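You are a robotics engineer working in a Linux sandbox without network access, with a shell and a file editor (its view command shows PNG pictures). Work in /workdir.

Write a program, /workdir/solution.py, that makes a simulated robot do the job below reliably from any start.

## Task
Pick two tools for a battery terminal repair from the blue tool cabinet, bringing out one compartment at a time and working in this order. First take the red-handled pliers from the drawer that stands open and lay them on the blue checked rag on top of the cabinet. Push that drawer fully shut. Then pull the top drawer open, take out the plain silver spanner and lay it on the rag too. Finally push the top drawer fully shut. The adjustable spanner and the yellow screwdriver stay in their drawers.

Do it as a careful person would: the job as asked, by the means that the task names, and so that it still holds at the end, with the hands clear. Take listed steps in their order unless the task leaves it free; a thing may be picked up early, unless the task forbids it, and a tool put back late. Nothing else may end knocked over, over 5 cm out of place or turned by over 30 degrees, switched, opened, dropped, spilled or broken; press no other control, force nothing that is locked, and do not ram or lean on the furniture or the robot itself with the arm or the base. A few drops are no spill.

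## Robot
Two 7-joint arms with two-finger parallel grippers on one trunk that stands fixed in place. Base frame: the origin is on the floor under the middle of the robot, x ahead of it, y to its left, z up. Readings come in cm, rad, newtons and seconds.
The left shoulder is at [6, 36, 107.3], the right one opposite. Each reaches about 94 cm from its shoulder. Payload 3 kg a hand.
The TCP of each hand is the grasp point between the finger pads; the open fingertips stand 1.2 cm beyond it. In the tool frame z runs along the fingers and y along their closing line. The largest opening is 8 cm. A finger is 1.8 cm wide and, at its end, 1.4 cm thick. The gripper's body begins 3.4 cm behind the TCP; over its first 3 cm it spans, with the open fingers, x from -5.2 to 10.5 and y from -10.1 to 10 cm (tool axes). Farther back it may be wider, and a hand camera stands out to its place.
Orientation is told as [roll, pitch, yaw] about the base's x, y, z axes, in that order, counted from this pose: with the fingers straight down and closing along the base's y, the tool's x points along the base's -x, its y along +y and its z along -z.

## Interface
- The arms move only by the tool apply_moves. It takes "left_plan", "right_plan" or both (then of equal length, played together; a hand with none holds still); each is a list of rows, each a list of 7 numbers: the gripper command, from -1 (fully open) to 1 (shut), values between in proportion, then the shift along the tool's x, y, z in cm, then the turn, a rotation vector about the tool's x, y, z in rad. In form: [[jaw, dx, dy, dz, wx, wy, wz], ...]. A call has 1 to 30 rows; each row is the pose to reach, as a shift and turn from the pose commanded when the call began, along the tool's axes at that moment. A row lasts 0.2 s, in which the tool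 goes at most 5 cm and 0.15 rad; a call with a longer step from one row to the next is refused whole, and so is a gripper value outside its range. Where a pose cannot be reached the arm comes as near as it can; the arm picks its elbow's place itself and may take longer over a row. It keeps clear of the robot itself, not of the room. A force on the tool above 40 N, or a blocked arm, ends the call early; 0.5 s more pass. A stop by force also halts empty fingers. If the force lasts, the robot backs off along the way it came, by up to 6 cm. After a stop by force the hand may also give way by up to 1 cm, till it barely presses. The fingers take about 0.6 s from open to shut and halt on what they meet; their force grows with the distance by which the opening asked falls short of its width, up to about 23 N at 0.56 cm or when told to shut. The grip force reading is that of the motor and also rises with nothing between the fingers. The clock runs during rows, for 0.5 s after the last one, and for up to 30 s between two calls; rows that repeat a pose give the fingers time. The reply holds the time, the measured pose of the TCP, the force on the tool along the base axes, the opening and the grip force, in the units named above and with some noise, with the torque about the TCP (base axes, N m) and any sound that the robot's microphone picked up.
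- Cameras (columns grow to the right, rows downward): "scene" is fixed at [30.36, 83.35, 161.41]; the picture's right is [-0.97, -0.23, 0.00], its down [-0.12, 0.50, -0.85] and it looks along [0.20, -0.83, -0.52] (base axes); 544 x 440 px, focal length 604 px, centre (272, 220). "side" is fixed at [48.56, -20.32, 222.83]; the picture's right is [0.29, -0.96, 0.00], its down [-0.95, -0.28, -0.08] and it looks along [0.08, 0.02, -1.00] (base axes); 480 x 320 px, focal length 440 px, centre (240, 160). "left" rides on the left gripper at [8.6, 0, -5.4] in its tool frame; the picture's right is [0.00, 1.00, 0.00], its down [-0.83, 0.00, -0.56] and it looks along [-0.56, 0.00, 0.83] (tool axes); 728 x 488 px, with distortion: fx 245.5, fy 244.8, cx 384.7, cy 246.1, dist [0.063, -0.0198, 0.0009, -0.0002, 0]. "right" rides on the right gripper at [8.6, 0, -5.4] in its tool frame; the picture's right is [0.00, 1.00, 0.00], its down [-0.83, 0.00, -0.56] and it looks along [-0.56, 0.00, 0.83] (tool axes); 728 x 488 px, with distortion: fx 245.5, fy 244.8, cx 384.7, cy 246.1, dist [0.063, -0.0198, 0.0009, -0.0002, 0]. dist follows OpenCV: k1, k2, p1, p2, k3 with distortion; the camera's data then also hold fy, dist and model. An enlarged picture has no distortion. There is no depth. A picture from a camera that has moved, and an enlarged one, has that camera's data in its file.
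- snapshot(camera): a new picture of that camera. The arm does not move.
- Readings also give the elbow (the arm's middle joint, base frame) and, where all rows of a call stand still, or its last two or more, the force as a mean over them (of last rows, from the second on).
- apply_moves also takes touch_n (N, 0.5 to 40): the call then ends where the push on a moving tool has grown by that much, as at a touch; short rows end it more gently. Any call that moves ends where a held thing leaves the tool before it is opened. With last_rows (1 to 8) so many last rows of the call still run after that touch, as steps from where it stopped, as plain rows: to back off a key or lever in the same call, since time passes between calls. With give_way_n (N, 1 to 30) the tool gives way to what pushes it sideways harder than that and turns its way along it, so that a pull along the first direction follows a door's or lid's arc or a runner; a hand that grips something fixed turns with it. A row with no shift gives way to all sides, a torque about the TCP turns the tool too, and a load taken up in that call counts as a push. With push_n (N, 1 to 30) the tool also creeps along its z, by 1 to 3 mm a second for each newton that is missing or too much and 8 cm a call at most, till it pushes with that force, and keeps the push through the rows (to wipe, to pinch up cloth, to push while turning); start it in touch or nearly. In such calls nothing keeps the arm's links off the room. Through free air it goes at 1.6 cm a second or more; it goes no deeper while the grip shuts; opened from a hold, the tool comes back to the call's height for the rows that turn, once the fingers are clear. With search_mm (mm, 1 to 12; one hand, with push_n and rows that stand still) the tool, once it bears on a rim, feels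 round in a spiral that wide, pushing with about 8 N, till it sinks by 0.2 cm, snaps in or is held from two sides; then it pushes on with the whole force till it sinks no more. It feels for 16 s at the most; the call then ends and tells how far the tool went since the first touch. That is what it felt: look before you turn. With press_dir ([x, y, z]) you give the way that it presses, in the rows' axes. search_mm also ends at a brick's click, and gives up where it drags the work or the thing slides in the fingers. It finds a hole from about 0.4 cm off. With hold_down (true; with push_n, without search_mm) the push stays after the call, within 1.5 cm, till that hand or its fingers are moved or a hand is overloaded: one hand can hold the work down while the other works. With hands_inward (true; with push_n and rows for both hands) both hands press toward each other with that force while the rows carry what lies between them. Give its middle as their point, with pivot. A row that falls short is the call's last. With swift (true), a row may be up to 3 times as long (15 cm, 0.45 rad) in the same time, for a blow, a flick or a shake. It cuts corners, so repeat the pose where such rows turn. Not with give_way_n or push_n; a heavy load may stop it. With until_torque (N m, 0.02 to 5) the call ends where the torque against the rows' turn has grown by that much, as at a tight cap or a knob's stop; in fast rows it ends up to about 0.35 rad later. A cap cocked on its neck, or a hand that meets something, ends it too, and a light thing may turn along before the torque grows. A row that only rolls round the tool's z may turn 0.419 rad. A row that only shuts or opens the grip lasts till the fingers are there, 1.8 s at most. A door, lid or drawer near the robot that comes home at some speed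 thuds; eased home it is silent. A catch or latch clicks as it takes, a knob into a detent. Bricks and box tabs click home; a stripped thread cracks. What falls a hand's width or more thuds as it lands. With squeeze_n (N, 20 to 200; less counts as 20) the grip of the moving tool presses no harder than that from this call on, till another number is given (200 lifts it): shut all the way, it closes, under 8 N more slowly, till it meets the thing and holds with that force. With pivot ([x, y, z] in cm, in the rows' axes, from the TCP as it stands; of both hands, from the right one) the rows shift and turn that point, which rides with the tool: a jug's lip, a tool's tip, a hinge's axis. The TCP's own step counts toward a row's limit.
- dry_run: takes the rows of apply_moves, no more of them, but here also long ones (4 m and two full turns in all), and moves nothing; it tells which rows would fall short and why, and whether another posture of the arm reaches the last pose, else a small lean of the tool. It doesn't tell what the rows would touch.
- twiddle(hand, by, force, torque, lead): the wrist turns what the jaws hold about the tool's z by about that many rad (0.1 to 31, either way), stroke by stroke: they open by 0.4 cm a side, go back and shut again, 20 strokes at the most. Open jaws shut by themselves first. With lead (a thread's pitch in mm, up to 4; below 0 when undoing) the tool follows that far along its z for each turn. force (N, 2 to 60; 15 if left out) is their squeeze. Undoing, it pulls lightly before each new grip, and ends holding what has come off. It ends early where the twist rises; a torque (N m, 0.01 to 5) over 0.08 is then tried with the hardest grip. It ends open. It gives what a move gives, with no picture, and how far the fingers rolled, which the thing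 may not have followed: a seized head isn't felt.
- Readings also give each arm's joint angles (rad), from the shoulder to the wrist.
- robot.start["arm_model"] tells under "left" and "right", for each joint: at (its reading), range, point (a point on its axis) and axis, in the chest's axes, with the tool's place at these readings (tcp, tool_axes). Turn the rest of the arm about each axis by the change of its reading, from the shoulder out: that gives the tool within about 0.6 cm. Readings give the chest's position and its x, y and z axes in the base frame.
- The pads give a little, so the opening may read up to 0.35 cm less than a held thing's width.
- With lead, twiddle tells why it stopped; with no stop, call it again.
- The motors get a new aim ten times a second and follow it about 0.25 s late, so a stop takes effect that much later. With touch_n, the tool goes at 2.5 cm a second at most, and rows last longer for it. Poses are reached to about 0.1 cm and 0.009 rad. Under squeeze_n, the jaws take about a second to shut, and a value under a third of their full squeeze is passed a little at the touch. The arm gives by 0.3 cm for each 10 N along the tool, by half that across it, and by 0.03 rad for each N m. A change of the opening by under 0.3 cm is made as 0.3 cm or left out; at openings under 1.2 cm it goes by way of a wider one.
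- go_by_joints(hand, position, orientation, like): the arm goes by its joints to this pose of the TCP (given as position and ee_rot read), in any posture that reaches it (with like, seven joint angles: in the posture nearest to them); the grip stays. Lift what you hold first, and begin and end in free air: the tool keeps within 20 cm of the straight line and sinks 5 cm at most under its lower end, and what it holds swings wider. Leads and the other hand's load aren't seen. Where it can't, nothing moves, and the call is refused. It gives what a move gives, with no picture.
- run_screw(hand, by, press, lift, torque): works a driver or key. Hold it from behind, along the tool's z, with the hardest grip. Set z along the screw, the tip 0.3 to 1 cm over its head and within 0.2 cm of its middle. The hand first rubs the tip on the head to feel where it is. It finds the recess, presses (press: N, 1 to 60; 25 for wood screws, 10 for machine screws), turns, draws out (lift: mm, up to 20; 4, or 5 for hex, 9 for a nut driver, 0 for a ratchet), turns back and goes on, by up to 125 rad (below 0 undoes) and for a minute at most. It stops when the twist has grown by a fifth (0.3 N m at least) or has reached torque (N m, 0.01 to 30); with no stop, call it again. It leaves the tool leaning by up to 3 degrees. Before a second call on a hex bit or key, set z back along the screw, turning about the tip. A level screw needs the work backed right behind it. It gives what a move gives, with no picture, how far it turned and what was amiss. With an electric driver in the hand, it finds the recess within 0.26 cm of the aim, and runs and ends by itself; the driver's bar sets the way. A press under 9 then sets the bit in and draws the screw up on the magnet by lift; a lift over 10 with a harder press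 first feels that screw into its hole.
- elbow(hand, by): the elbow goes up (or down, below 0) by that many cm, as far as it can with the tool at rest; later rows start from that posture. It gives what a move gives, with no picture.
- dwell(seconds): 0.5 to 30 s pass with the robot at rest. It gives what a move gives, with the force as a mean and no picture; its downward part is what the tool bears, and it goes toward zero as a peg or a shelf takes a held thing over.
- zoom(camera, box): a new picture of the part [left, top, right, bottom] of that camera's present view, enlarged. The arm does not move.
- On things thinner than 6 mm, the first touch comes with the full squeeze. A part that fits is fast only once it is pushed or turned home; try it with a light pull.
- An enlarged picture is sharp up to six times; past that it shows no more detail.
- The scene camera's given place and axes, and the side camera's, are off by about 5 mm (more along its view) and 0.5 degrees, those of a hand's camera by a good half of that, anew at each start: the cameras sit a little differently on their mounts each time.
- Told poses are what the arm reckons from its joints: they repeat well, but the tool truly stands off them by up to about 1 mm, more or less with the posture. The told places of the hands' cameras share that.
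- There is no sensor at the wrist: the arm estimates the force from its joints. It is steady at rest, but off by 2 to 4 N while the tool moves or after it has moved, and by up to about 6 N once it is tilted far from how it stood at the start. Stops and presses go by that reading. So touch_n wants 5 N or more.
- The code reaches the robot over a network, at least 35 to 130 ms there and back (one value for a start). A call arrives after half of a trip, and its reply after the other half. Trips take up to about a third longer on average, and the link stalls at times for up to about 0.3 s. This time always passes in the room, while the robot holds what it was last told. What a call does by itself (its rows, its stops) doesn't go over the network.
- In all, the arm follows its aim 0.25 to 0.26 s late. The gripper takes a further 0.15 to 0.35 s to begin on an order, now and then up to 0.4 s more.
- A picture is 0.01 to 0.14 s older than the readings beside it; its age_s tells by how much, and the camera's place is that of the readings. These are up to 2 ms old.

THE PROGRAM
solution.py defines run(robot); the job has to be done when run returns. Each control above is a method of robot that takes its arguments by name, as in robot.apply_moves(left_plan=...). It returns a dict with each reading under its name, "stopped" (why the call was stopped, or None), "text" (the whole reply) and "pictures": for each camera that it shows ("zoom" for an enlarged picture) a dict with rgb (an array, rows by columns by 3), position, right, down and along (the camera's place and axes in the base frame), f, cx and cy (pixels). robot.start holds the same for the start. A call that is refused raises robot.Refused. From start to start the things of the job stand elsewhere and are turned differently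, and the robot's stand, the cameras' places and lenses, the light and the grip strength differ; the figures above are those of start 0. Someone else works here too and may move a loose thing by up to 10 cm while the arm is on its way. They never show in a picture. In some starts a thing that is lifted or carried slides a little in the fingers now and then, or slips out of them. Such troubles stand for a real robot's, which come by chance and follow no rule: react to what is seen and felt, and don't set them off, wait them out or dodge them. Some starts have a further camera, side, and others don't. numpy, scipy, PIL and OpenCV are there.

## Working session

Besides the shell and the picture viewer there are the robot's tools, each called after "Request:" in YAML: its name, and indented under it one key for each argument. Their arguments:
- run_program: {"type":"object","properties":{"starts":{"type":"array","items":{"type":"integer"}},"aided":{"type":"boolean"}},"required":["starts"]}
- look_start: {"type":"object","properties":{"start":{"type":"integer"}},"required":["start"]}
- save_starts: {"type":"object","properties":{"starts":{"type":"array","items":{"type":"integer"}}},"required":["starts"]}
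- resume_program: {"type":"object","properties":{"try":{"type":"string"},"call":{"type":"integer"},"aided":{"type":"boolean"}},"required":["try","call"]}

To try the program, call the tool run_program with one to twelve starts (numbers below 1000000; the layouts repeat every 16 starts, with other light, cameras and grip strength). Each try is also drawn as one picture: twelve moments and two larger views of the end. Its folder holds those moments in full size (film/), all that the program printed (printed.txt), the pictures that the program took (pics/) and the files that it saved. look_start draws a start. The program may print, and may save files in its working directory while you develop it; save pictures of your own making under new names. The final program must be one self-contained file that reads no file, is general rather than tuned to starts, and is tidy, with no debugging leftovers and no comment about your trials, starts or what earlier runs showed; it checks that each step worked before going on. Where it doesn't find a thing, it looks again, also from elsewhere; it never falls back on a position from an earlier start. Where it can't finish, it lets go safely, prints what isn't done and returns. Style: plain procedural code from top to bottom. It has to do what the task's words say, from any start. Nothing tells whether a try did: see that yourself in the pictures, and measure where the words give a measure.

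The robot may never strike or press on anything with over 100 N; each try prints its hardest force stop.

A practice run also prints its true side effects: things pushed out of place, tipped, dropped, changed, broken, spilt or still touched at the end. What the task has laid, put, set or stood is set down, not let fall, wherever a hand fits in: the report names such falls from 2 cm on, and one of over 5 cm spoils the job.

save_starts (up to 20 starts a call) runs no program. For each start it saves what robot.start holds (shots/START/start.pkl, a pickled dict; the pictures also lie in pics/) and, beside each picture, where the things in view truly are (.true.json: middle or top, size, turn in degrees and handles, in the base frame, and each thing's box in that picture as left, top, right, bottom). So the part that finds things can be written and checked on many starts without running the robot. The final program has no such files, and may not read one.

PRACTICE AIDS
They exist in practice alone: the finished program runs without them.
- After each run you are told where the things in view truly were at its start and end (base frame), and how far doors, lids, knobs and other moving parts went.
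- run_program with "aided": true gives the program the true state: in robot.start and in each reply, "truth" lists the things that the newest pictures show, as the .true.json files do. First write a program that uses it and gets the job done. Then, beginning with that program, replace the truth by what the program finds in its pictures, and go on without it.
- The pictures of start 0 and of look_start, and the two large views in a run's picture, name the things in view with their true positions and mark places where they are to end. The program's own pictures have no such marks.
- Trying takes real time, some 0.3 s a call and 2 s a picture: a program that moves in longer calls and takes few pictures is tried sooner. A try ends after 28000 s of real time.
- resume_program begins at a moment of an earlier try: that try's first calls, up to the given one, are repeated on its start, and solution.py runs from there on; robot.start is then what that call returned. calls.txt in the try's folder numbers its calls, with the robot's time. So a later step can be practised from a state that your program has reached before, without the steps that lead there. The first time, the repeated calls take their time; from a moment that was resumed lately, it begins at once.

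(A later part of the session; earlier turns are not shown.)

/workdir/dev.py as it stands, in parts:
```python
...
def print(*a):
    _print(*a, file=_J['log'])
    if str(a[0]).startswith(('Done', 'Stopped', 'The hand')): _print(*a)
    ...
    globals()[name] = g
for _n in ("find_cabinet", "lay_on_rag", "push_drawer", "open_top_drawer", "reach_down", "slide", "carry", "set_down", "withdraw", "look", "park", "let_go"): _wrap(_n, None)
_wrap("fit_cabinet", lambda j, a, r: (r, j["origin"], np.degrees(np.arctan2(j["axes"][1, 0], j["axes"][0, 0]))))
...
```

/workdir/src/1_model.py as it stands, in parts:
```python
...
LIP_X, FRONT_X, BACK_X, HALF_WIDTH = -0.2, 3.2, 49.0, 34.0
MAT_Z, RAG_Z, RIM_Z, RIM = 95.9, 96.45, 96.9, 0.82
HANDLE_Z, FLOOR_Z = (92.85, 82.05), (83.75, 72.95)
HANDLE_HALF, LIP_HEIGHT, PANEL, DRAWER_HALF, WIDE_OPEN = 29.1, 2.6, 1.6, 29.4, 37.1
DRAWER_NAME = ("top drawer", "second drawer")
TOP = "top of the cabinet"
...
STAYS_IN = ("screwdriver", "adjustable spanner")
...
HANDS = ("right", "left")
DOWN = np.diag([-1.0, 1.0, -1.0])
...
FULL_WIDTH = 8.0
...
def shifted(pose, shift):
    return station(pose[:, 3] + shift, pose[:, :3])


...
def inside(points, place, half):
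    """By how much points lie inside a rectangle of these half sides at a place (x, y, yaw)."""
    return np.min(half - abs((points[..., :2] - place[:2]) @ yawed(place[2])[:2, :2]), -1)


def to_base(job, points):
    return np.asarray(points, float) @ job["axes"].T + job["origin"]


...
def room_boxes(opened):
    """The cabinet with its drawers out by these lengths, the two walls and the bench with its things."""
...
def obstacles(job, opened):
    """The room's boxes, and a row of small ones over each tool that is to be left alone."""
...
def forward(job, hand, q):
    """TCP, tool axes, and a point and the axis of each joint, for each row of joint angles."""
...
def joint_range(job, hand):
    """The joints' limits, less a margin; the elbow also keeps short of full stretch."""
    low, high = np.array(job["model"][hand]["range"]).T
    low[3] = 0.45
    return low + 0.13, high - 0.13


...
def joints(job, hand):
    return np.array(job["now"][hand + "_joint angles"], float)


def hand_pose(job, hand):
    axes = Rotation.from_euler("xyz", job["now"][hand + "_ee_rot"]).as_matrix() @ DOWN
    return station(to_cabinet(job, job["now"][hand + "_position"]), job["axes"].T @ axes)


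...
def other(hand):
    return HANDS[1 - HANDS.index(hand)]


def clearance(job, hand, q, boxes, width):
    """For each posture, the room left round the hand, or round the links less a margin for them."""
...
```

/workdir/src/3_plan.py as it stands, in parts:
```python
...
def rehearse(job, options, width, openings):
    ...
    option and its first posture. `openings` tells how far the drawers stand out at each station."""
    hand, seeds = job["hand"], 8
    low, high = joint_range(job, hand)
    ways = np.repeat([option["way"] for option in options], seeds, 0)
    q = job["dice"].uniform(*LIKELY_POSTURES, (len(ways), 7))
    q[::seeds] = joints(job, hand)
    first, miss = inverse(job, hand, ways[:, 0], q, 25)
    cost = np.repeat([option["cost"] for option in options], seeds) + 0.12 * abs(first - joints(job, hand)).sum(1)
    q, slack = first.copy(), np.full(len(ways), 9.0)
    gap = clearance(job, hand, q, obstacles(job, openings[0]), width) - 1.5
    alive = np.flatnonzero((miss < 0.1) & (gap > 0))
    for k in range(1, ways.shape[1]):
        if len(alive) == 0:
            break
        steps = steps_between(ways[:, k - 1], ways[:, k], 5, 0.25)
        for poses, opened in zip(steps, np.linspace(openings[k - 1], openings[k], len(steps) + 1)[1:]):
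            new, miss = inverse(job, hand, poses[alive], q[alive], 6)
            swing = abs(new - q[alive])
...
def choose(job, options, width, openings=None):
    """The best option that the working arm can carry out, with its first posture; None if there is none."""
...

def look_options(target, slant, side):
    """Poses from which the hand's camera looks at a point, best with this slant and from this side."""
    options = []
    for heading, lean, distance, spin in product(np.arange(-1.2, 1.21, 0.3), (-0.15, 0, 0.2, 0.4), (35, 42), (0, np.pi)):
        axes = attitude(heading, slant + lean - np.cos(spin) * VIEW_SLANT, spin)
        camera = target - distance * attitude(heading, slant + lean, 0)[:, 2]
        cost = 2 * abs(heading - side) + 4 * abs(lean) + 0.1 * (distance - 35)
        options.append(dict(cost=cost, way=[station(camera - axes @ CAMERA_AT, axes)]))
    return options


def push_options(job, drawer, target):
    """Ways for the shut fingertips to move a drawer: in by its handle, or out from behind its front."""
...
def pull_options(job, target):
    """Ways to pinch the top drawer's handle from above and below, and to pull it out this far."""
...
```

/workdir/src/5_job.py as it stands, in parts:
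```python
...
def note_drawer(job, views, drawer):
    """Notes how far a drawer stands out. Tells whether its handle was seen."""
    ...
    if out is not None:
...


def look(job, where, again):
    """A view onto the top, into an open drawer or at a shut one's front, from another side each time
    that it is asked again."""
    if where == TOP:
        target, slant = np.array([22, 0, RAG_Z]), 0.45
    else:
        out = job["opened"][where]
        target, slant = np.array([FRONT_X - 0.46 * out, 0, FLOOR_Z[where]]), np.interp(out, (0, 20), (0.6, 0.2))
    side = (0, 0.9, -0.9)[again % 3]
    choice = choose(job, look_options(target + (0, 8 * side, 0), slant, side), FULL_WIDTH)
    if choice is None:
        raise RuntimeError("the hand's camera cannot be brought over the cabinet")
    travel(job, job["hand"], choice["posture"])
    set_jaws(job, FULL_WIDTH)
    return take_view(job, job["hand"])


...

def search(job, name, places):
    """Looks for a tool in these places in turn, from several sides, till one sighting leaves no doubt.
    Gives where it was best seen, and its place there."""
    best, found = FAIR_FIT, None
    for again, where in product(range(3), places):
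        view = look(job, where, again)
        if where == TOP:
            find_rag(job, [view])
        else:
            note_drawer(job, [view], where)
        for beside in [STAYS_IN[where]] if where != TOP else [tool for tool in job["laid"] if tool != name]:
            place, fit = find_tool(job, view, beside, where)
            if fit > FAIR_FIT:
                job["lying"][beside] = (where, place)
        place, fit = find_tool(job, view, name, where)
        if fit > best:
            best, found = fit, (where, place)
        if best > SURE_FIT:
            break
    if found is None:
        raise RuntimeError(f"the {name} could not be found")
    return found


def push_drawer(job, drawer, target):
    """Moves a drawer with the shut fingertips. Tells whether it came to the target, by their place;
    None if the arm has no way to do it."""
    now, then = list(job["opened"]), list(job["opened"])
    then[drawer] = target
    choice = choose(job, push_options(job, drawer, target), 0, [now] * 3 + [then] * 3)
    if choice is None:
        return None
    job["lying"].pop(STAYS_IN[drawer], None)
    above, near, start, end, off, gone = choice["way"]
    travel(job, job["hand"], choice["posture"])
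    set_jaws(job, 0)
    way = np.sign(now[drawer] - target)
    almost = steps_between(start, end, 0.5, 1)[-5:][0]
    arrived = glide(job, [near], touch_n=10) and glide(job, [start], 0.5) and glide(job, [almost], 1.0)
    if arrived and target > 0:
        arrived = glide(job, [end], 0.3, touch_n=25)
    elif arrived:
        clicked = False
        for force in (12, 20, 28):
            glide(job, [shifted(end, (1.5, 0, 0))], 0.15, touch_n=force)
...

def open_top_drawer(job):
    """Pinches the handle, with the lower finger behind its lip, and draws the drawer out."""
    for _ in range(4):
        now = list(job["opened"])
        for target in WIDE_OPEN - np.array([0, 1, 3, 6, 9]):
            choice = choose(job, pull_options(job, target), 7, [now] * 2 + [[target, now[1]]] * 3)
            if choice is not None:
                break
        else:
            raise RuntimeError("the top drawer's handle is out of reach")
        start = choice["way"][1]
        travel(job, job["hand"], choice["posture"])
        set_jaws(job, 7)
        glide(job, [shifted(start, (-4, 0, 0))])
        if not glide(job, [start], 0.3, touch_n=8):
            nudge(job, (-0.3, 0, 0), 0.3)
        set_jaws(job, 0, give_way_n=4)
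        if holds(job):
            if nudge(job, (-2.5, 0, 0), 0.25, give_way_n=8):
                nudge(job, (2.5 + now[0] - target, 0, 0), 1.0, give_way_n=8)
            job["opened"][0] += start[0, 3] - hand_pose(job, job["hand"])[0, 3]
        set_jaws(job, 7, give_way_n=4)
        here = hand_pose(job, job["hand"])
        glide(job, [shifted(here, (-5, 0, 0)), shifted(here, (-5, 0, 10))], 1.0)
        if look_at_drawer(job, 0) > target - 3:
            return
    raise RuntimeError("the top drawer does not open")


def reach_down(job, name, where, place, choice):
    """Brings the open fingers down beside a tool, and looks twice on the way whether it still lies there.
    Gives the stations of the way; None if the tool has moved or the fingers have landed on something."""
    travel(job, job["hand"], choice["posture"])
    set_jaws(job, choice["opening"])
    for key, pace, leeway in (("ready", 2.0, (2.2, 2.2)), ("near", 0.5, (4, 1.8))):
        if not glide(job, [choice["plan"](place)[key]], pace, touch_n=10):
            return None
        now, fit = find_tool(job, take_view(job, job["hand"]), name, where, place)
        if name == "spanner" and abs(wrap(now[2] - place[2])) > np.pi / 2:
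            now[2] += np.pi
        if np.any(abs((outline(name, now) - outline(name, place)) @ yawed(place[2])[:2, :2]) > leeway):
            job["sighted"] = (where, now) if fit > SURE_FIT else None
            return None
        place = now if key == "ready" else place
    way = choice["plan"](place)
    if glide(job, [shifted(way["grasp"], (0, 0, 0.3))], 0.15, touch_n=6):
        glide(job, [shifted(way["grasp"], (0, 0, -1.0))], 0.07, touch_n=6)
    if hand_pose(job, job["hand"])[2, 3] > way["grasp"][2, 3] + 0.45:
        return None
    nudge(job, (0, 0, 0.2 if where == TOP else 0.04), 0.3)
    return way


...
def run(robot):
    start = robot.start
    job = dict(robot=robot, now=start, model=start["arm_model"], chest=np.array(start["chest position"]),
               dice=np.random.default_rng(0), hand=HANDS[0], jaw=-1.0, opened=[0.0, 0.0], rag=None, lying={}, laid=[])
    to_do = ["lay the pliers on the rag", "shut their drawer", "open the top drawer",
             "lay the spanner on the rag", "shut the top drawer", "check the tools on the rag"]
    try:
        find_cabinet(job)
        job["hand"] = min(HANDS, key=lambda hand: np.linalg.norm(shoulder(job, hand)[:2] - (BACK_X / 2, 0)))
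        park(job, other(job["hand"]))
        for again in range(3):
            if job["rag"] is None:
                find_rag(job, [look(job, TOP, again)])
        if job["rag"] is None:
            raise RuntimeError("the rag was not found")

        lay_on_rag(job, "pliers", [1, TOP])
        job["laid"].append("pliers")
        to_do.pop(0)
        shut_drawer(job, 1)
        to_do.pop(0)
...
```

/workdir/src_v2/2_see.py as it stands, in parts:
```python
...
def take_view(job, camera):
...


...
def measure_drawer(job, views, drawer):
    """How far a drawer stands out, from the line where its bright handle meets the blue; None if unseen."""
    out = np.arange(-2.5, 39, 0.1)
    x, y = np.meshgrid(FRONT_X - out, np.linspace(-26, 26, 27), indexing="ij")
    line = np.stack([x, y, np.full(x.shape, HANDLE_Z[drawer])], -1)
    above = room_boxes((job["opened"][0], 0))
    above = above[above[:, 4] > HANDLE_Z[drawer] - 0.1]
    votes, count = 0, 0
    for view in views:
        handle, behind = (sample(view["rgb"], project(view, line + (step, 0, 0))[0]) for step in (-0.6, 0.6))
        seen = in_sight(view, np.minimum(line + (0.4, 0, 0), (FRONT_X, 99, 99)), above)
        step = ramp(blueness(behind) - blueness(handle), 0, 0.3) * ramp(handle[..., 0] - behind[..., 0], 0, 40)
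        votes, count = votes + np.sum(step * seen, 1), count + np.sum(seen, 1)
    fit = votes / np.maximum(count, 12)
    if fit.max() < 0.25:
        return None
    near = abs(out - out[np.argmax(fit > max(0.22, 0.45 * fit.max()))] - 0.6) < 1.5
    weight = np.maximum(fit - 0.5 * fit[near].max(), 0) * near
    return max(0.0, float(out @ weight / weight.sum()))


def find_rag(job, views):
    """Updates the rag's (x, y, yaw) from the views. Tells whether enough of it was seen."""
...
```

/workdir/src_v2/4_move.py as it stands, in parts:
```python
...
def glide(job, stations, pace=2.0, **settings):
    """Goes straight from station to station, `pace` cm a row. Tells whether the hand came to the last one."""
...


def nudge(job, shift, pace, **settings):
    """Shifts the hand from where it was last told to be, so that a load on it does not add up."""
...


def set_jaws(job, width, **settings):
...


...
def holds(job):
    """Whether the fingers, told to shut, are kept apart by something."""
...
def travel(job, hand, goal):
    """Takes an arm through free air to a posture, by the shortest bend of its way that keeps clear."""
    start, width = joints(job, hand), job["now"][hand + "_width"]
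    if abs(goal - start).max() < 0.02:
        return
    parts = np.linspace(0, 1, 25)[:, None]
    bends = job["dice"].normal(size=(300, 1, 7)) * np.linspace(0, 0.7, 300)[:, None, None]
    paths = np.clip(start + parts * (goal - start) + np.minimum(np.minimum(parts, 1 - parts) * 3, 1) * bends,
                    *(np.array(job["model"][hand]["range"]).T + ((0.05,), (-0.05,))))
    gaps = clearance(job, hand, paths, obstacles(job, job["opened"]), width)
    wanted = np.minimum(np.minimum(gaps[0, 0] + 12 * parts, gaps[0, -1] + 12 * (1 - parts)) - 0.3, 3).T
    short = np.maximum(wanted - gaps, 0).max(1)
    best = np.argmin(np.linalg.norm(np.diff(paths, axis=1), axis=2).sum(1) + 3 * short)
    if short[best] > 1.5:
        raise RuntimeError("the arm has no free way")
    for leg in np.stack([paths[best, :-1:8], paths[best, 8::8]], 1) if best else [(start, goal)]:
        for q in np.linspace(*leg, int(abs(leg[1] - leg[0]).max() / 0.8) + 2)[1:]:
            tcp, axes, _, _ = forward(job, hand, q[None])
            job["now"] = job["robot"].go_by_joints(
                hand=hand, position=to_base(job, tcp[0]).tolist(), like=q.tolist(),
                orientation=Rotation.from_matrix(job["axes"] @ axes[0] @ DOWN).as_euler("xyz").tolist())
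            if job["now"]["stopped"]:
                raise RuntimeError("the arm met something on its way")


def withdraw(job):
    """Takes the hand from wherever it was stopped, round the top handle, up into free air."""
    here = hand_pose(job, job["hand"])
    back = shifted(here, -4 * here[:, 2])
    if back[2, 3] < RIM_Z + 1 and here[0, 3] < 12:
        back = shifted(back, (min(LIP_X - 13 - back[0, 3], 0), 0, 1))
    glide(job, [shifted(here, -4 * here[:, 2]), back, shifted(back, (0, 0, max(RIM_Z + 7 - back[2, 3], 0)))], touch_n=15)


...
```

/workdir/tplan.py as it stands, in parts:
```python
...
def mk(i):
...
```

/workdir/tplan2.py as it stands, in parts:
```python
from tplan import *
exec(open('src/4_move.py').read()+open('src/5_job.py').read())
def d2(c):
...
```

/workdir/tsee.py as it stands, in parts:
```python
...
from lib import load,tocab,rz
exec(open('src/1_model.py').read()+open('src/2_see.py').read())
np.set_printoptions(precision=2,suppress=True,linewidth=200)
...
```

```bash
cd /workdir; cat tgame.py; cat lib.py | head -60
```

```text
from tplan import *
def short(c):
    h=c['plan'].args[-2]; k='carry' if 'doubt' in h else 'pinch' if h['width'] else 'drag' if h['above'] else 'rake'
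    return '%s(u%.0f v%.0f t%.1f%s c%.1f%s)'%(k,h['u'],h['v'],h['tilt'],'L' if h['spin'] else '',c['cost'],'' if k=='carry' else ' '+str(c['plan'].args[-1]))
def game(job,name,where,place):
    log=[]; place=np.array(place,float)
    for _ in range(4):
        choice=choose_hold(job,carry_options(job,name,where,place),TOOLS[name]['opening'],[])
        if choice is None or choice['hold']['doubt']>1:
            if job['opened'][where]<WIDE_OPEN-2:
                d=WIDE_OPEN-job['opened'][where]; job['opened'][where]=WIDE_OPEN; place[0]-=d; log.append('widen')
                job['lying']={k:(w,p-np.r_[d,np.zeros(len(p)-1)]) if w==where else (w,p) for k,(w,p) in job['lying'].items()}; continue
            choice=choose_hold(job,slide_options(job,name,where,place),FULL_WIDTH,[]) or choice
        if choice is None: return False,log+['NONE']
        log.append(short(choice)); h=choice['hold']
        if 'doubt' in h: return True,log
        n=yawed(place[2])[:2,1]; sh=np.array(choice['plan'].args[-1],float)
        if h['width']: place[:2]+=sh+h['v']*n
        elif h['above']: place[:2]+=sh
        elif abs(h['u'])<5: place[:2]+=sh*(1-1/np.linalg.norm(sh))
        else:
            uf=h['u']-np.sign(h['u'])*4.7; d=(sh@n)*(1-1/np.linalg.norm(sh)); piv=-25/uf; da=np.arctan(d/(uf-piv)); ax=yawed(place[2])[:2,0]
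            place[:2]+=piv*ax; place[2]+=da; place[:2]-=piv*yawed(place[2])[:2,0]
            place[0]+=max(drawer_front(job,where)-outline(name,place)[:,0].min(),0); place[1]-=np.sign(place[1])*max(abs(outline(name,place)[:,1]).max()-DRAWER_HALF,0)
        if h['width']: place[3]=0
    return False,log
def setup(i,name):
    job,pl=mk(i)
    if name=='pliers': job['lying']={'adjustable spanner':(1,np.array([-8.2,-14,4.76]))}; return job,1,pl
    job['opened']=[WIDE_OPEN,0]; job['lying']={'screwdriver':(0,np.array([-12,16,-1.66])),'pliers':(TOP,np.array([22.3,-9.7 ,.05]))}
    return job,0,None
if __name__=='__main__':
    mode=sys.argv[1]
    if mode=='known':
        for i,pl in ((4,(-9.6,-22.2,-2.91,0)),(15,(0,-22.4,2.635,0)),(13,(-14.8,-20.6,-1.1,0))):
            job,w,_=setup(i,'spanner'); t=time.time(); print(i,*game(job,'spanner',w,pl),'%.0fs'%(time.time()-t),flush=True)
        for i in range(16):
            job,w,pl=setup(i,'pliers'); t=time.time(); print(i,pl,*game(job,'pliers',w,pl),'%.0fs'%(time.time()-t),flush=True)
    else:
        rng=np.random.default_rng(int(sys.argv[2])); bad=0
        for k in range(int(sys.argv[3])):
            i=rng.integers(16); job,w,_=setup(i,mode); f=drawer_front(job,w)
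            while True:
                pl=np.array([rng.uniform(f+3,f+(33 if mode=='spanner' else 30)),rng.uniform(-3,26)*(1 if mode=='pliers' else -1),rng.uniform(-3.14,3.14),0]); o=outline(mode,pl)
                ok=o[:,0].min()>f+1.5 and o[:,0].max()<f+39.5 and abs(o[:,1]).max()<DRAWER_HALF-1.5
                if ok and all(inside(o,p,TOOLS[n]['half']).max()<-2 for n,(ww,p) in job['lying'].items() if ww==w): break
            t=time.time(); r=game(job,mode,w,pl); bad+=not r[0]
            print(i,pl[:2],round(np.degrees(pl[2])),*r,'%.0fs'%(time.time()-t),flush=True)
        print('bad',bad)
import pickle, json, glob, numpy as np, cv2
from scipy.spatial.transform import Rotation as Ro
np.set_printoptions(precision=2,suppress=True,linewidth=200)
def load(i):
    s=pickle.load(open(f'/workdir/shots/{i}/start.pkl','rb'))
    T={}
    for f in glob.glob(f'/workdir/shots/{i}/pics/*.true.json'):
        for t in json.load(open(f))['things']: T[t['name']]=t
    d=T['top tool cabinet drawer']; h=d['handles'][0]; yaw=np.arctan2(-d['axis'][1],-d['axis'][0])
    return s,T,np.array([h[0],h[1],yaw])
def rz(a): return np.array([[np.cos(a),-np.sin(a),0],[np.sin(a),np.cos(a),0],[0,0,1.]])
def tobase(c,P): return np.asarray(P,float)@rz(c[2]).T+[c[0],c[1],0]
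def tocab(c,P): return (np.asarray(P,float)-[c[0],c[1],0])@rz(c[2])
def project(p,P):
    d=np.asarray(P,float)-p['position']; z=d@p['along']; x=d@p['right']/z; y=d@p['down']/z
    if 'dist' in p:
        k1,k2,p1,p2,k3=p['dist']; r=x*x+y*y; g=1+k1*r+k2*r*r+k3*r**3
        x,y=x*g+2*p1*x*y+p2*(r+2*x*x), y*g+p1*(r+2*y*y)+2*p2*x*y
    return np.stack([p['f']*x+p['cx'],p.get('fy',p['f'])*y+p['cy']],-1)
def ray(p,uv):
    uv=np.asarray(uv,float).reshape(-1,1,2)
    K=np.array([[p['f'],0,p['cx']],[0,p.get('fy',p['f']),p['cy']],[0,0,1]])
    n=cv2.undistortPointsIter(uv,K,np.array(p.get('dist',np.zeros(5)),float),None,None,(3,50,1e-9)).reshape(-1,2)
    return n[:,:1]*p['right']+n[:,1:]*p['down']+p['along']
def onz(p,uv,z):
    r=ray(p,uv); return p['position']+r*((z-p['position'][2])/r[:,2:])
def tri(obs):
    A=np.zeros((3,3));b=np.zeros(3)
    for o,r in obs:
        r=r/np.linalg.norm(r);M=np.eye(3)-np.outer(r,r);A+=M;b+=M@o
    return np.linalg.solve(A,b)
def loadpic(path):
    from PIL import Image
    p=json.load(open(path.replace('.png','.json')))
    p={k:(np.array(v) if isinstance(v,list) else v) for k,v in p.items()}
    p['rgb']=np.array(Image.open(path).convert('RGB')); return p
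```

```bash
cd /workdir; cp -r src src_v3; python3 - <<'E'
def sub(p, a, b):
    s=open(p).read(); assert s.count(a)==1,(p,a,s.count(a)); open(p,'w').write(s.replace(a,b))

# --- seeing: no reading from the picture's edge
sub('src/2_see.py','''    fit = votes / np.maximum(count, 12)
    if fit.max() < 0.25:
        return None
    near = abs(out - out[np.argmax(fit > max(0.22, 0.45 * fit.max()))] - 0.6) < 1.5
    weight''','''    fit = votes / np.maximum(count, 12)
    beyond = out - out[np.argmax(fit > max(0.22, 0.45 * fit.max()))]
    if fit.max() < 0.25 or count[abs(beyond - 2) < 1].min() < 5:
        return None
    near = abs(beyond - 0.6) < 1.5
    weight''')
sub('src/2_see.py','out = np.arange(-2.5, 39, 0.1)','out = np.arange(-2.5, 42, 0.1)')

# --- planning: shun postures that could not be reached, prefer a less folded elbow
sub('src/3_plan.py','''    q, slack = first.copy(), np.full(len(ways), 9.0)
''','''    cost += sum(9 * (abs(first - posture).max(1) < 0.4) for posture in job["shunned"])
    q, slack = first.copy(), np.full(len(ways), 9.0)
''')
sub('src/1_model.py','''    """The joints' limits, less a margin; the elbow also keeps short of full stretch."""
    low, high = np.array(job["model"][hand]["range"]).T
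    low[3] = 0.45
''','''    """The joints' limits, less a margin; the elbow also keeps short of full stretch and of a tight fold."""
    low, high = np.array(job["model"][hand]["range"]).T
    low[3], high[3] = 0.45, 2.9
''')

# --- moving
sub('src/4_move.py','''    """Takes an arm through free air to a posture, by the shortest bend of its way that keeps clear."""
    start, width = joints(job, hand), job["now"][hand + "_width"]
    if abs(goal - start).max() < 0.02:
        return
''','''    """Takes an arm through free air to a posture. Tells whether it got there; if not, the posture is shunned."""
    for q in joint_way(job, hand, goal):
        tcp, axes, _, _ = forward(job, hand, q[None])
        try:
            job["now"] = job["robot"].go_by_joints(
                hand=hand, position=to_base(job, tcp[0]).tolist(), like=q.tolist(),
                orientation=Rotation.from_matrix(job["axes"] @ axes[0] @ DOWN).as_euler("xyz").tolist())
        except job["robot"].Refused:
            break
        if job["now"]["stopped"]:
            break
    arrived = np.linalg.norm(hand_pose(job, hand)[:, 3] - forward(job, hand, goal[None])[0]) < 2
    if not arrived:
        job["shunned"].append(goal)
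    return arrived
@@@
''')
s=open('src/4_move.py').read()
i=s.index('@@@\n'); j=s.index('def withdraw')
s=s[:i]+'\n\n'+s[j:]
open('src/4_move.py','w').write(s)
s=open('src/3_plan.py').read()
s=s.replace('''def look_options(''','''def joint_way(job, hand, goal):
    """Postures on the shortest bend of an arm's way to a goal that keeps clear; none if there is no such bend."""
    start, parts = joints(job, hand), np.linspace(0, 1, 25)[:, None]
    bends = job["dice"].normal(size=(300, 1, 7)) * np.linspace(0, 0.7, 300)[:, None, None]
    paths = np.clip(start + parts * (goal - start) + np.minimum(np.minimum(parts, 1 - parts) * 3, 1) * bends,
                    *(np.array(job["model"][hand]["range"]).T + ((0.05,), (-0.05,))))
    gaps = clearance(job, hand, paths, obstacles(job, job["opened"]), job["now"][hand + "_width"])
    wanted = np.minimum(np.minimum(gaps[0, 0] + 12 * parts, gaps[0, -1] + 12 * (1 - parts)) - 0.3, 3).T
    short = np.maximum(wanted - gaps, 0).max(1)
    best = np.argmin(np.linalg.norm(np.diff(paths, axis=1), axis=2).sum(1) + 3 * short)
    if short[best] > 1.5 or abs(goal - start).max() < 0.02:
        return []
    corners = paths[best, ::8] if best else np.array([start, goal])
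    return [q for a, b in zip(corners, corners[1:]) for q in np.linspace(a, b, int(abs(b - a).max() / 0.8) + 2)[1:]]


def look_options(''')
open('src/3_plan.py','w').write(s)
E
sed -n 45,85p src/4_move.py
```

```text
def holds(job):
    """Whether the fingers, told to shut, are kept apart by something."""
    return job["jaw"] == 1 and job["now"][job["hand"] + "_width"] > 0.5


def travel(job, hand, goal):
    """Takes an arm through free air to a posture. Tells whether it got there; if not, the posture is shunned."""
    for q in joint_way(job, hand, goal):
        tcp, axes, _, _ = forward(job, hand, q[None])
        try:
            job["now"] = job["robot"].go_by_joints(
                hand=hand, position=to_base(job, tcp[0]).tolist(), like=q.tolist(),
                orientation=Rotation.from_matrix(job["axes"] @ axes[0] @ DOWN).as_euler("xyz").tolist())
        except job["robot"].Refused:
            break
        if job["now"]["stopped"]:
            break
    arrived = np.linalg.norm(hand_pose(job, hand)[:, 3] - forward(job, hand, goal[None])[0]) < 2
    if not arrived:
        job["shunned"].append(goal)
    return arrived


def withdraw(job):
    """Takes the hand from wherever it was stopped, round the top handle, up into free air."""
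    here = hand_pose(job, job["hand"])
    back = shifted(here, -4 * here[:, 2])
    if back[2, 3] < RIM_Z + 1 and here[0, 3] < 12:
        back = shifted(back, (min(LIP_X - 13 - back[0, 3], 0), 0, 1))
    glide(job, [shifted(here, -4 * here[:, 2]), back, shifted(back, (0, 0, max(RIM_Z + 7 - back[2, 3], 0)))], touch_n=15)


def park(job, hand):
    """Folds an arm upright, turned well away from the cabinet and from the walls."""
    postures = np.array([(swing, -0.6, 0, 2.2, 0, 1.55, 0) for swing in np.arange(-0.9, 0.91, 0.15)])
    tcp = forward(job, hand, postures)[0]
    room = clearance(job, hand, postures, room_boxes((WIDE_OPEN, WIDE_OPEN)), FULL_WIDTH)
    apart = np.linalg.norm(tcp[:, :2] - (-10, 0), axis=1)
    travel(job, hand, postures[np.argmax(np.minimum(room, 5) + 0.1 * np.minimum(apart, 56) - 0.1 * abs(postures[:, 0]))])
```

```bash
cd /workdir; python3 - <<'E'
def sub(p, a, b):
    s=open(p).read(); assert s.count(a)==1,(p,a,s.count(a)); open(p,'w').write(s.replace(a,b))
def between(p,a,b,new):
    s=open(p).read(); i=s.index(a); j=s.index(b,i); open(p,'w').write(s[:i]+new+s[j:])
sub('src/3_plan.py',"if short[best] > 1.5 or abs(goal - start).max() < 0.02:","if short[best] > 1.5:")
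between('src/4_move.py','def travel(','def withdraw(','''def take_posture(job, hand, q):
    """Moves an arm by its joints. Tells whether the robot took the move and went unstopped."""
    tcp, axes, _, _ = forward(job, hand, q[None])
    try:
        job["now"] = job["robot"].go_by_joints(
            hand=hand, position=to_base(job, tcp[0]).tolist(), like=q.tolist(),
            orientation=Rotation.from_matrix(job["axes"] @ axes[0] @ DOWN).as_euler("xyz").tolist())
    except job["robot"].Refused:
        return False
    return not job["now"]["stopped"]


def travel(job, hand, goal):
    """Takes an arm through free air to a posture. Tells whether it got there; if not, the posture is shunned."""
    if abs(goal - joints(job, hand)).max() < 0.02:
        return True
    way = joint_way(job, hand, goal)
    arrived = bool(way) and all(take_posture(job, hand, q) for q in way)
    if not arrived:
        job["shunned"].append(goal)
    return arrived


def begin(job, choice):
    """Brings the working arm to the first posture of a choice and sets its jaws. Tells whether it got there."""
    if choice is None or not travel(job, job["hand"], choice["posture"]):
        return False
    set_jaws(job, choice["opening"])
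    return True


''')
sub('src/4_move.py','''    travel(job, hand, postures[np.argmax(np.minimum(room, 5) + 0.1 * np.minimum(apart, 56) - 0.1 * abs(postures[:, 0]))])
''','''    merit = np.minimum(room, 5) + 0.1 * np.minimum(apart, 56) - 0.1 * abs(postures[:, 0])
    if not any(travel(job, hand, posture) for posture in postures[np.argsort(-merit)[:3]]):
        raise RuntimeError(f"the {hand} arm cannot be taken out of the way")
''')

between('src/5_job.py','def look(job','def search(','''def look(job, target, slant, again):
    """A view of a point from the hand's camera, from another side each time that it is asked again."""
    side = (0, 0.9, -0.9)[again % 3]
    options = look_options(np.add(target, (0, 8 * side, 0)), slant, side)
    for _ in range(3):
        if begin(job, choose(job, options, FULL_WIDTH)):
            return take_view(job, job["hand"])
    raise RuntimeError("the hand's camera cannot be brought over the cabinet")


def look_over(job, where, again):
    """A view onto the top or into an open drawer."""
    if where == TOP:
        return look(job, (22, 0, RAG_Z), 0.45, again)
    return look(job, (FRONT_X - 0.46 * job["opened"][where], 0, FLOOR_Z[where]), 0.2, again)


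def look_at_drawer(job, drawer):
    """How far a drawer stands out now. Its handle is looked for first where it should be."""
    for again, out in enumerate((job["opened"][drawer], WIDE_OPEN / 2, 0, WIDE_OPEN)):
        if note_drawer(job, [look(job, (FRONT_X - 0.8 * out, 0, FLOOR_Z[0]), 0.6 - out / 75, again)], drawer):
            return job["opened"][drawer]
    raise RuntimeError(f"the {DRAWER_NAME[drawer]}'s handle was not found")


''')
sub('src/5_job.py','view = look(job, where, again)','view = look_over(job, where, again)')
sub('src/5_job.py','find_rag(job, [look(job, TOP, again)])','find_rag(job, [look_over(job, TOP, again)])')
sub('src/5_job.py','''    job["lying"].pop(STAYS_IN[drawer], None)
    above, near, start, end, off, gone = choice["way"]
    travel(job, job["hand"], choice["posture"])
    set_jaws(job, 0)
''','''    if not begin(job, choice):
        return False
    job["lying"].pop(STAYS_IN[drawer], None)
    near, start, end, _, gone = choice["way"][1:]
''')
between('src/5_job.py','def open_top_drawer','def reach_down','''def pull_top_drawer(job):
    """Pinches the handle, with the lower finger behind its lip, and draws the drawer out as far as the arm can."""
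    now = list(job["opened"])
    for target in WIDE_OPEN - np.array([0, 3, 7, 12, 18]):
        choice = choose(job, pull_options(job, target), 7, [now] * 2 + [[target, now[1]]] * 3)
        if choice is not None:
            break
    if not begin(job, choice):
        return
    start = choice["way"][1]
    glide(job, [shifted(start, (-4, 0, 0))])
    if not glide(job, [start], 0.3, touch_n=8):
        nudge(job, (-0.3, 0, 0), 0.3)
    set_jaws(job, 0, give_way_n=4)
    if holds(job):
        if nudge(job, (-2.5, 0, 0), 0.25, give_way_n=8):
            nudge(job, (2.5 + now[0] - target, 0, 0), 1.0, give_way_n=8)
        job["opened"][0] += start[0, 3] - hand_pose(job, job["hand"])[0, 3]
    set_jaws(job, 7, give_way_n=4)
    here = hand_pose(job, job["hand"])
    glide(job, [shifted(here, (-5, 0, 0)), shifted(here, (-5, 0, 10))], 1.0)


def open_top_drawer(job):
    """Opens the top drawer by its handle; if that leaves it short, the fingertips draw it on from inside."""
    for _ in range(5):
        if job["opened"][0] < WIDE_OPEN / 2 - 1:
            pull_top_drawer(job)
        else:
            push_drawer(job, 0, WIDE_OPEN)
        if look_at_drawer(job, 0) > WIDE_OPEN - 3:
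            return
    if job["opened"][0] < 25:
        raise RuntimeError("the top drawer does not open")


''')
sub('src/5_job.py','''    travel(job, job["hand"], choice["posture"])
    set_jaws(job, choice["opening"])
    for key''','''    if not begin(job, choice):
        return None
    for key''')
sub('src/5_job.py','''               dice=np.random.default_rng(0), hand=HANDS[0], jaw=-1.0, opened=[0.0, 0.0], rag=None, lying={}, laid=[])''','''               dice=np.random.default_rng(0), hand=HANDS[0], jaw=-1.0, shunned=[],
               opened=[0.0, 0.0], rag=None, lying={}, laid=[])''')
E
sed -i 's/"push_drawer", "open_top_drawer",/"push_drawer", "pull_top_drawer",/' dev.py
sed -i "s/laid=\[\])/laid=[],shunned=[])/" tdraw.py tplan.py; cat tplan.py | head -30; ./build.sh
```

```text
import sys,time
from lib import load,tocab,rz
exec(''.join(open(f'src/{n}.py').read() for n in ['1_model','2_see','3_plan']))
np.set_printoptions(precision=2,suppress=True,linewidth=200)
def mk(i):
    s,T,c=load(i);s=dict(s)
    job=dict(now=s,model=s['arm_model'],chest=np.array(s['chest position']),opened=[0,30.],mount={},dice=np.random.default_rng(0),rag=np.array([24.9,-4.2,.05]),lying={})
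    set_frame(job,c);job['hand']='left' if i%16==14 else 'right'
    s[other(job['hand'])+'_joint angles']=[0,-.6,0,2.2,0,1.55,0]
    P=T['pliers'];a=np.radians(P['yaw']);tp=to_cabinet(job,np.array(P['centre'])+rz(a)@[0,.73,0])
    return job,np.r_[tp[:2],a-c[2],0]
def desc(c):
    if c is None: return 'NONE'
    return 'cost %.1f/%.1f %s goal %s q %s'%(c['cost'],c['total'],{k:round(float(v),2) for k,v in c.get('hold',{}).items()},c['plan'].args[-1] if 'plan' in c else '',c['posture'])
if __name__=='__main__':
  for i in map(int,sys.argv[1:]):
    job,pl=mk(i);job['lying']={'adjustable spanner':(1,np.array([-8.2,-14,4.76]))}
    t=time.time();o=carry_options(job,'pliers',1,pl);t1=time.time();c=choose(job,o,7.5)
    print(i,job['origin'][:2],pl,len(o),desc(c),'%.1f %.1fs'%(t1-t,time.time()-t1),flush=True)
1312 solution.py
```

```bash
cd /workdir; sed -i "s/lying={})/lying={},shunned=[])/" tplan.py; cat > tpull.py <<'E'
from tplan import *
exec(open('src/4_move.py').read())
def parkq(job,hand):
    postures = np.array([(swing, -0.6, 0, 2.2, 0, 1.55, 0) for swing in np.arange(-0.9, 0.91, 0.15)])
    tcp = forward(job, hand, postures)[0]
    room = clearance(job, hand, postures, room_boxes((WIDE_OPEN, WIDE_OPEN)), FULL_WIDTH)
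    apart = np.linalg.norm(tcp[:, :2] - (-10, 0), axis=1)
    merit = np.minimum(room, 5) + 0.1 * np.minimum(apart, 56) - 0.1 * abs(postures[:, 0])
    return postures[merit.argmax()]
def d(c): return 'NONE' if c is None else '%.1f %s z%s q4=%.2f'%(c['cost'],c['way'][0][:,3],c['way'][0][:,2],c['posture'][3])
for i in (0,1,2,3,4,6,7,14):
    job,pl=mk(i); o=other(job['hand']); job['now'][o+'_joint angles']=parkq(job,o); job['opened']=[0,0]
    print(i,job['origin'][:2])
    for target in WIDE_OPEN - np.array([0, 3, 7, 12, 18]):
        c=choose(job,pull_options(job,target),7,[[0,0]]*2+[[target,0]]*3)
        if c is not None: break
    print('  pull',target,d(c))
    for out in (18,29):
        job['opened']=[out,0]; print('  widen',out,d(choose(job,push_options(job,0,WIDE_OPEN),0,[[out,0]]*3+[[WIDE_OPEN,0]]*3)))
    job['opened']=[WIDE_OPEN,0]; print('  shut',d(choose(job,push_options(job,0,0),0,[[WIDE_OPEN,0]]*3+[[0,0]]*3)))
    job['opened']=[0,WIDE_OPEN]; print('  shut1',d(choose(job,push_options(job,1,0),0,[[0,WIDE_OPEN]]*3+[[0,0]]*3)))
    for out in (0,18,WIDE_OPEN):
        job['opened']=[out,0]; print('  look',out,d(choose(job,look_options(np.array((FRONT_X - 0.8 * out, 0, FLOOR_Z[0])), 0.6 - out / 75,0),8)))
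E
python3 tpull.py
```

```text
0 [ 59.3 -18. ]
  pull 34.1 0.7 [-6.62 20.   92.05] z[ 0.99 -0.15 -0.  ] q4=2.22
  widen 18 0.5 [ -9.2   19.1  101.49] z[-0.24 -0.07 -0.97] q4=1.82
  widen 29 0.5 [-20.2   19.1  101.49] z[-0.24 -0.07 -0.97] q4=2.14
  shut 0.4 [-41.29  20.   100.74] z[ 0.72 -0.   -0.7 ] q4=2.68
  shut1 0.6 [-41.29  20.    89.94] z[ 0.72 -0.   -0.7 ] q4=2.68
  look 0 0.0 [ -6.83  -0.   109.46] z[ 0.24  0.   -0.97] q4=2.37
  look 18 0.0 [-14.83  -0.   111.11] z[ 0.  0. -1.] q4=2.38
  look 37.1 0.0 [-23.1    0.   111.14] z[-0.25 -0.   -0.97] q4=2.42
1 [ 69.3 -13. ]
  pull 37.1 0.4 [-6.5  20.   92.05] z[ 1. -0. -0.] q4=1.95
  widen 18 0.2 [ -9.2    3.1  101.49] z[-0.24 -0.07 -0.97] q4=1.69
  widen 29 0.2 [-20.2    3.1  101.49] z[-0.24 -0.07 -0.97] q4=2.09
  shut 0.2 [-41.39  12.    99.77] z[ 0.93 -0.   -0.36] q4=2.75
  shut1 0.2 [-41.24  12.    89.35] z[ 0.93 -0.   -0.36] q4=2.69
  look 0 0.0 [ -6.83  -0.   109.46] z[ 0.24  0.   -0.97] q4=2.00
  look 18 0.0 [-14.83  -0.   111.11] z[ 0.  0. -1.] q4=2.04
  look 37.1 0.0 [-23.1    0.   111.14] z[-0.25 -0.   -0.97] q4=2.09
2 [59.3 -8. ]
  pull 37.1 0.4 [-6.5  20.   92.05] z[ 1. -0. -0.] q4=2.06
  widen 18 0.2 [ -9.53  12.   101.49] z[-0.25  0.   -0.97] q4=1.79
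  widen 29 0.4 [-20.2   11.1  101.49] z[-0.24 -0.07 -0.97] q4=2.09
  shut 0.4 [-41.61  11.2  100.74] z[ 0.69 -0.21 -0.7 ] q4=2.52
  shut1 0.4 [-41.24  20.    89.35] z[ 0.93 -0.   -0.36] q4=2.30
  look 0 0.0 [ -6.83  -0.   109.46] z[ 0.24  0.   -0.97] q4=2.22
  look 18 0.0 [-14.83  -0.   111.11] z[ 0.  0. -1.] q4=2.23
  look 37.1 0.0 [-23.1    0.   111.14] z[-0.25 -0.   -0.97] q4=2.27
3 [69.3 -8. ]
  pull 37.1 0.3 [-6.5  15.   92.05] z[ 1. -0. -0.] q4=1.93
  widen 18 0.1 [ -9.53   4.   101.49] z[-0.25  0.   -0.97] q4=1.61
  widen 29 0.1 [-20.53   4.   101.49] z[-0.25  0.   -0.97] q4=2.02
  shut 0.2 [-41.39  12.    99.77] z[ 0.93 -0.   -0.36] q4=2.60
  shut1 0.2 [-41.24  12.    89.35] z[ 0.93 -0.   -0.36] q4=2.54
  look 0 0.0 [ -6.83  -0.   109.46] z[ 0.24  0.   -0.97] q4=1.91
  look 18 0.0 [-14.83  -0.   111.11] z[ 0.  0. -1.] q4=1.95
  look 37.1 0.0 [-23.1    0.   111.14] z[-0.25 -0.   -0.97] q4=2.01
4 [69.3 -8. ]
  pull 37.1 0.3 [-6.5  15.   92.05] z[ 1. -0. -0.] q4=1.94
  widen 18 0.1 [ -9.53   4.   101.49] z[-0.25  0.   -0.97] q4=1.61
  widen 29 0.1 [-20.53   4.   101.49] z[-0.25  0.   -0.97] q4=2.02
  shut 0.2 [-41.39  12.    99.77] z[ 0.93 -0.   -0.36] q4=2.60
  shut1 0.2 [-41.24  12.    89.35] z[ 0.93 -0.   -0.36] q4=2.55
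  look 0 0.0 [ -6.83  -0.   109.46] z[ 0.24  0.   -0.97] q4=1.91
  look 18 0.0 [-14.83  -0.   111.11] z[ 0.  0. -1.] q4=1.95
  look 37.1 0.0 [-23.1    0.   111.14] z[-0.25 -0.   -0.97] q4=2.01
6 [ 64.3 -13. ]
  pull 37.1 0.4 [-6.5  20.   92.05] z[ 1. -0. -0.] q4=2.08
  widen 18 0.2 [ -9.53  12.   101.49] z[-0.25  0.   -0.97] q4=1.74
  widen 29 0.4 [-20.2   11.1  101.49] z[-0.24 -0.07 -0.97] q4=2.08
  shut 0.2 [-41.39  12.    99.77] z[ 0.93 -0.   -0.36] q4=2.76
  shut1 0.2 [-41.24  12.    89.35] z[ 0.93 -0.   -0.36] q4=2.70
  look 0 0.0 [ -6.83  -0.   109.46] z[ 0.24  0.   -0.97] q4=2.16
  look 18 0.0 [-14.83  -0.   111.11] z[ 0.  0. -1.] q4=2.18
  look 37.1 0.0 [-23.1    0.   111.14] z[-0.25 -0.   -0.97] q4=2.23
7 [69.3 -8. ]
  pull 37.1 0.3 [-6.5  15.   92.05] z[ 1. -0. -0.] q4=1.93
  widen 18 0.1 [ -9.53   4.   101.49] z[-0.25  0.   -0.97] q4=1.61
  widen 29 0.1 [-20.53   4.   101.49] z[-0.25  0.   -0.97] q4=2.02
  shut 0.2 [-41.39  12.    99.77] z[ 0.93 -0.   -0.36] q4=2.60
  shut1 0.2 [-41.24  12.    89.35] z[ 0.93 -0.   -0.36] q4=2.55
  look 0 0.0 [ -6.83  -0.   109.46] z[ 0.24  0.   -0.97] q4=1.91
  look 18 0.0 [-14.83  -0.   111.11] z[ 0.  0. -1.] q4=1.95
  look 37.1 0.0 [-23.1    0.   111.14] z[-0.25 -0.   -0.97] q4=2.01
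14 [61.7 43.4]
  pull 37.1 0.1 [-6.5  -5.   92.05] z[ 1. -0. -0.] q4=2.40
  widen 18 0.2 [ -9.53 -12.   101.49] z[-0.25  0.   -0.97] q4=1.88
  widen 29 0.2 [-20.53 -12.   101.49] z[-0.25  0.   -0.97] q4=2.14
  shut 0.2 [-41.24 -12.   100.15] z[ 0.93 -0.   -0.36] q4=2.32
  shut1 0.1 [-41.03  -4.    89.33] z[ 1.   -0.   -0.07] q4=2.43
  look 0 0.0 [ -6.83  -0.   109.46] z[ 0.24  0.   -0.97] q4=2.31
  look 18 0.0 [-14.83  -0.   111.11] z[ 0.  0. -1.] q4=2.31
  look 37.1 0.0 [-23.1    0.   111.14] z[-0.25 -0.   -0.97] q4=2.33
```

```bash
cd /workdir; timeout 550 python3 tgame.py known
```

```text
4 True ['rake(u0 v2 t0.3L c1.5 [-2.3   9.73])', 'carry(u-2 v0 t0.5L c1.7)'] 3s
15 True ['pinch(u7 v0 t0.0L c2.5 (-10, 10))', 'carry(u0 v0 t0.2 c0.8)'] 4s
13 True ['carry(u-2 v0 t0.6L c1.7)'] 1s
0 [-6.97 11.12  2.76  0.  ] True ['carry(u-2 v0 t0.2 c0.6)'] 2s
1 [-4.38 14.28 -2.36  0.  ] True ['carry(u0 v0 t0.5L c1.2)'] 1s
2 [-13.71  22.47   2.37   0.  ] True ['carry(u-2 v0 t0.3 c0.8)'] 2s
3 [-4.35  6.24 -0.51  0.  ] True ['carry(u-2 v0 t0.6L c1.2)'] 1s
4 [-18.34   4.51  -1.13   0.  ] True ['widen', 'pinch(u5 v2 t0.0L c1.9 (6, 3))', 'carry(u-2 v0 t0.5L c1.5)'] 4s
5 [-1.1   7.61 -1.27  0.  ] True ['widen', 'carry(u-2 v0 t0.6L c1.2)'] 2s
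6 [-11.99  18.34   0.73   0.  ] True ['carry(u0 v0 t0.3 c0.5)'] 2s
7 [ 0.94 11.59 -0.84  0.  ] True ['widen', 'carry(u-2 v0 t0.6L c1.2)'] 2s
8 [-7.   14.5  -0.28  0.  ] True ['carry(u0 v0 t0.2 c0.5)'] 2s
9 [-18.61  13.1    2.15   0.  ] True ['widen', 'pinch(u-6 v-0 t0.0 c2.3 (6, 0))', 'carry(u0 v0 t0.2L c0.3)'] 6s
10 [-12.26  16.68   2.02   0.  ] True ['carry(u0 v0 t0.6L c1.3)'] 1s
11 [-6.46 15.47  2.62  0.  ] True ['carry(u0 v0 t0.2 c0.5)'] 2s
12 [-2.79  5.21  0.26  0.  ] True ['carry(u-2 v0 t0.2 c0.6)'] 1s
13 [ 2.07 21.69  0.63  0.  ] True ['widen', 'carry(u-2 v0 t0.6L c1.2)'] 2s
14 [-17.88   7.31   1.03   0.  ] True ['widen', 'pinch(u5 v-2 t0.2 c2.2 (6, 3))', 'carry(u0 v0 t0.2 c0.3)'] 4s
15 [-0.33 20.33 -0.52  0.  ] True ['widen', 'pinch(u0 v-1 t0.0L c1.0 (-10, -6))', 'carry(u0 v0 t0.2 c0.3)'] 4s
```

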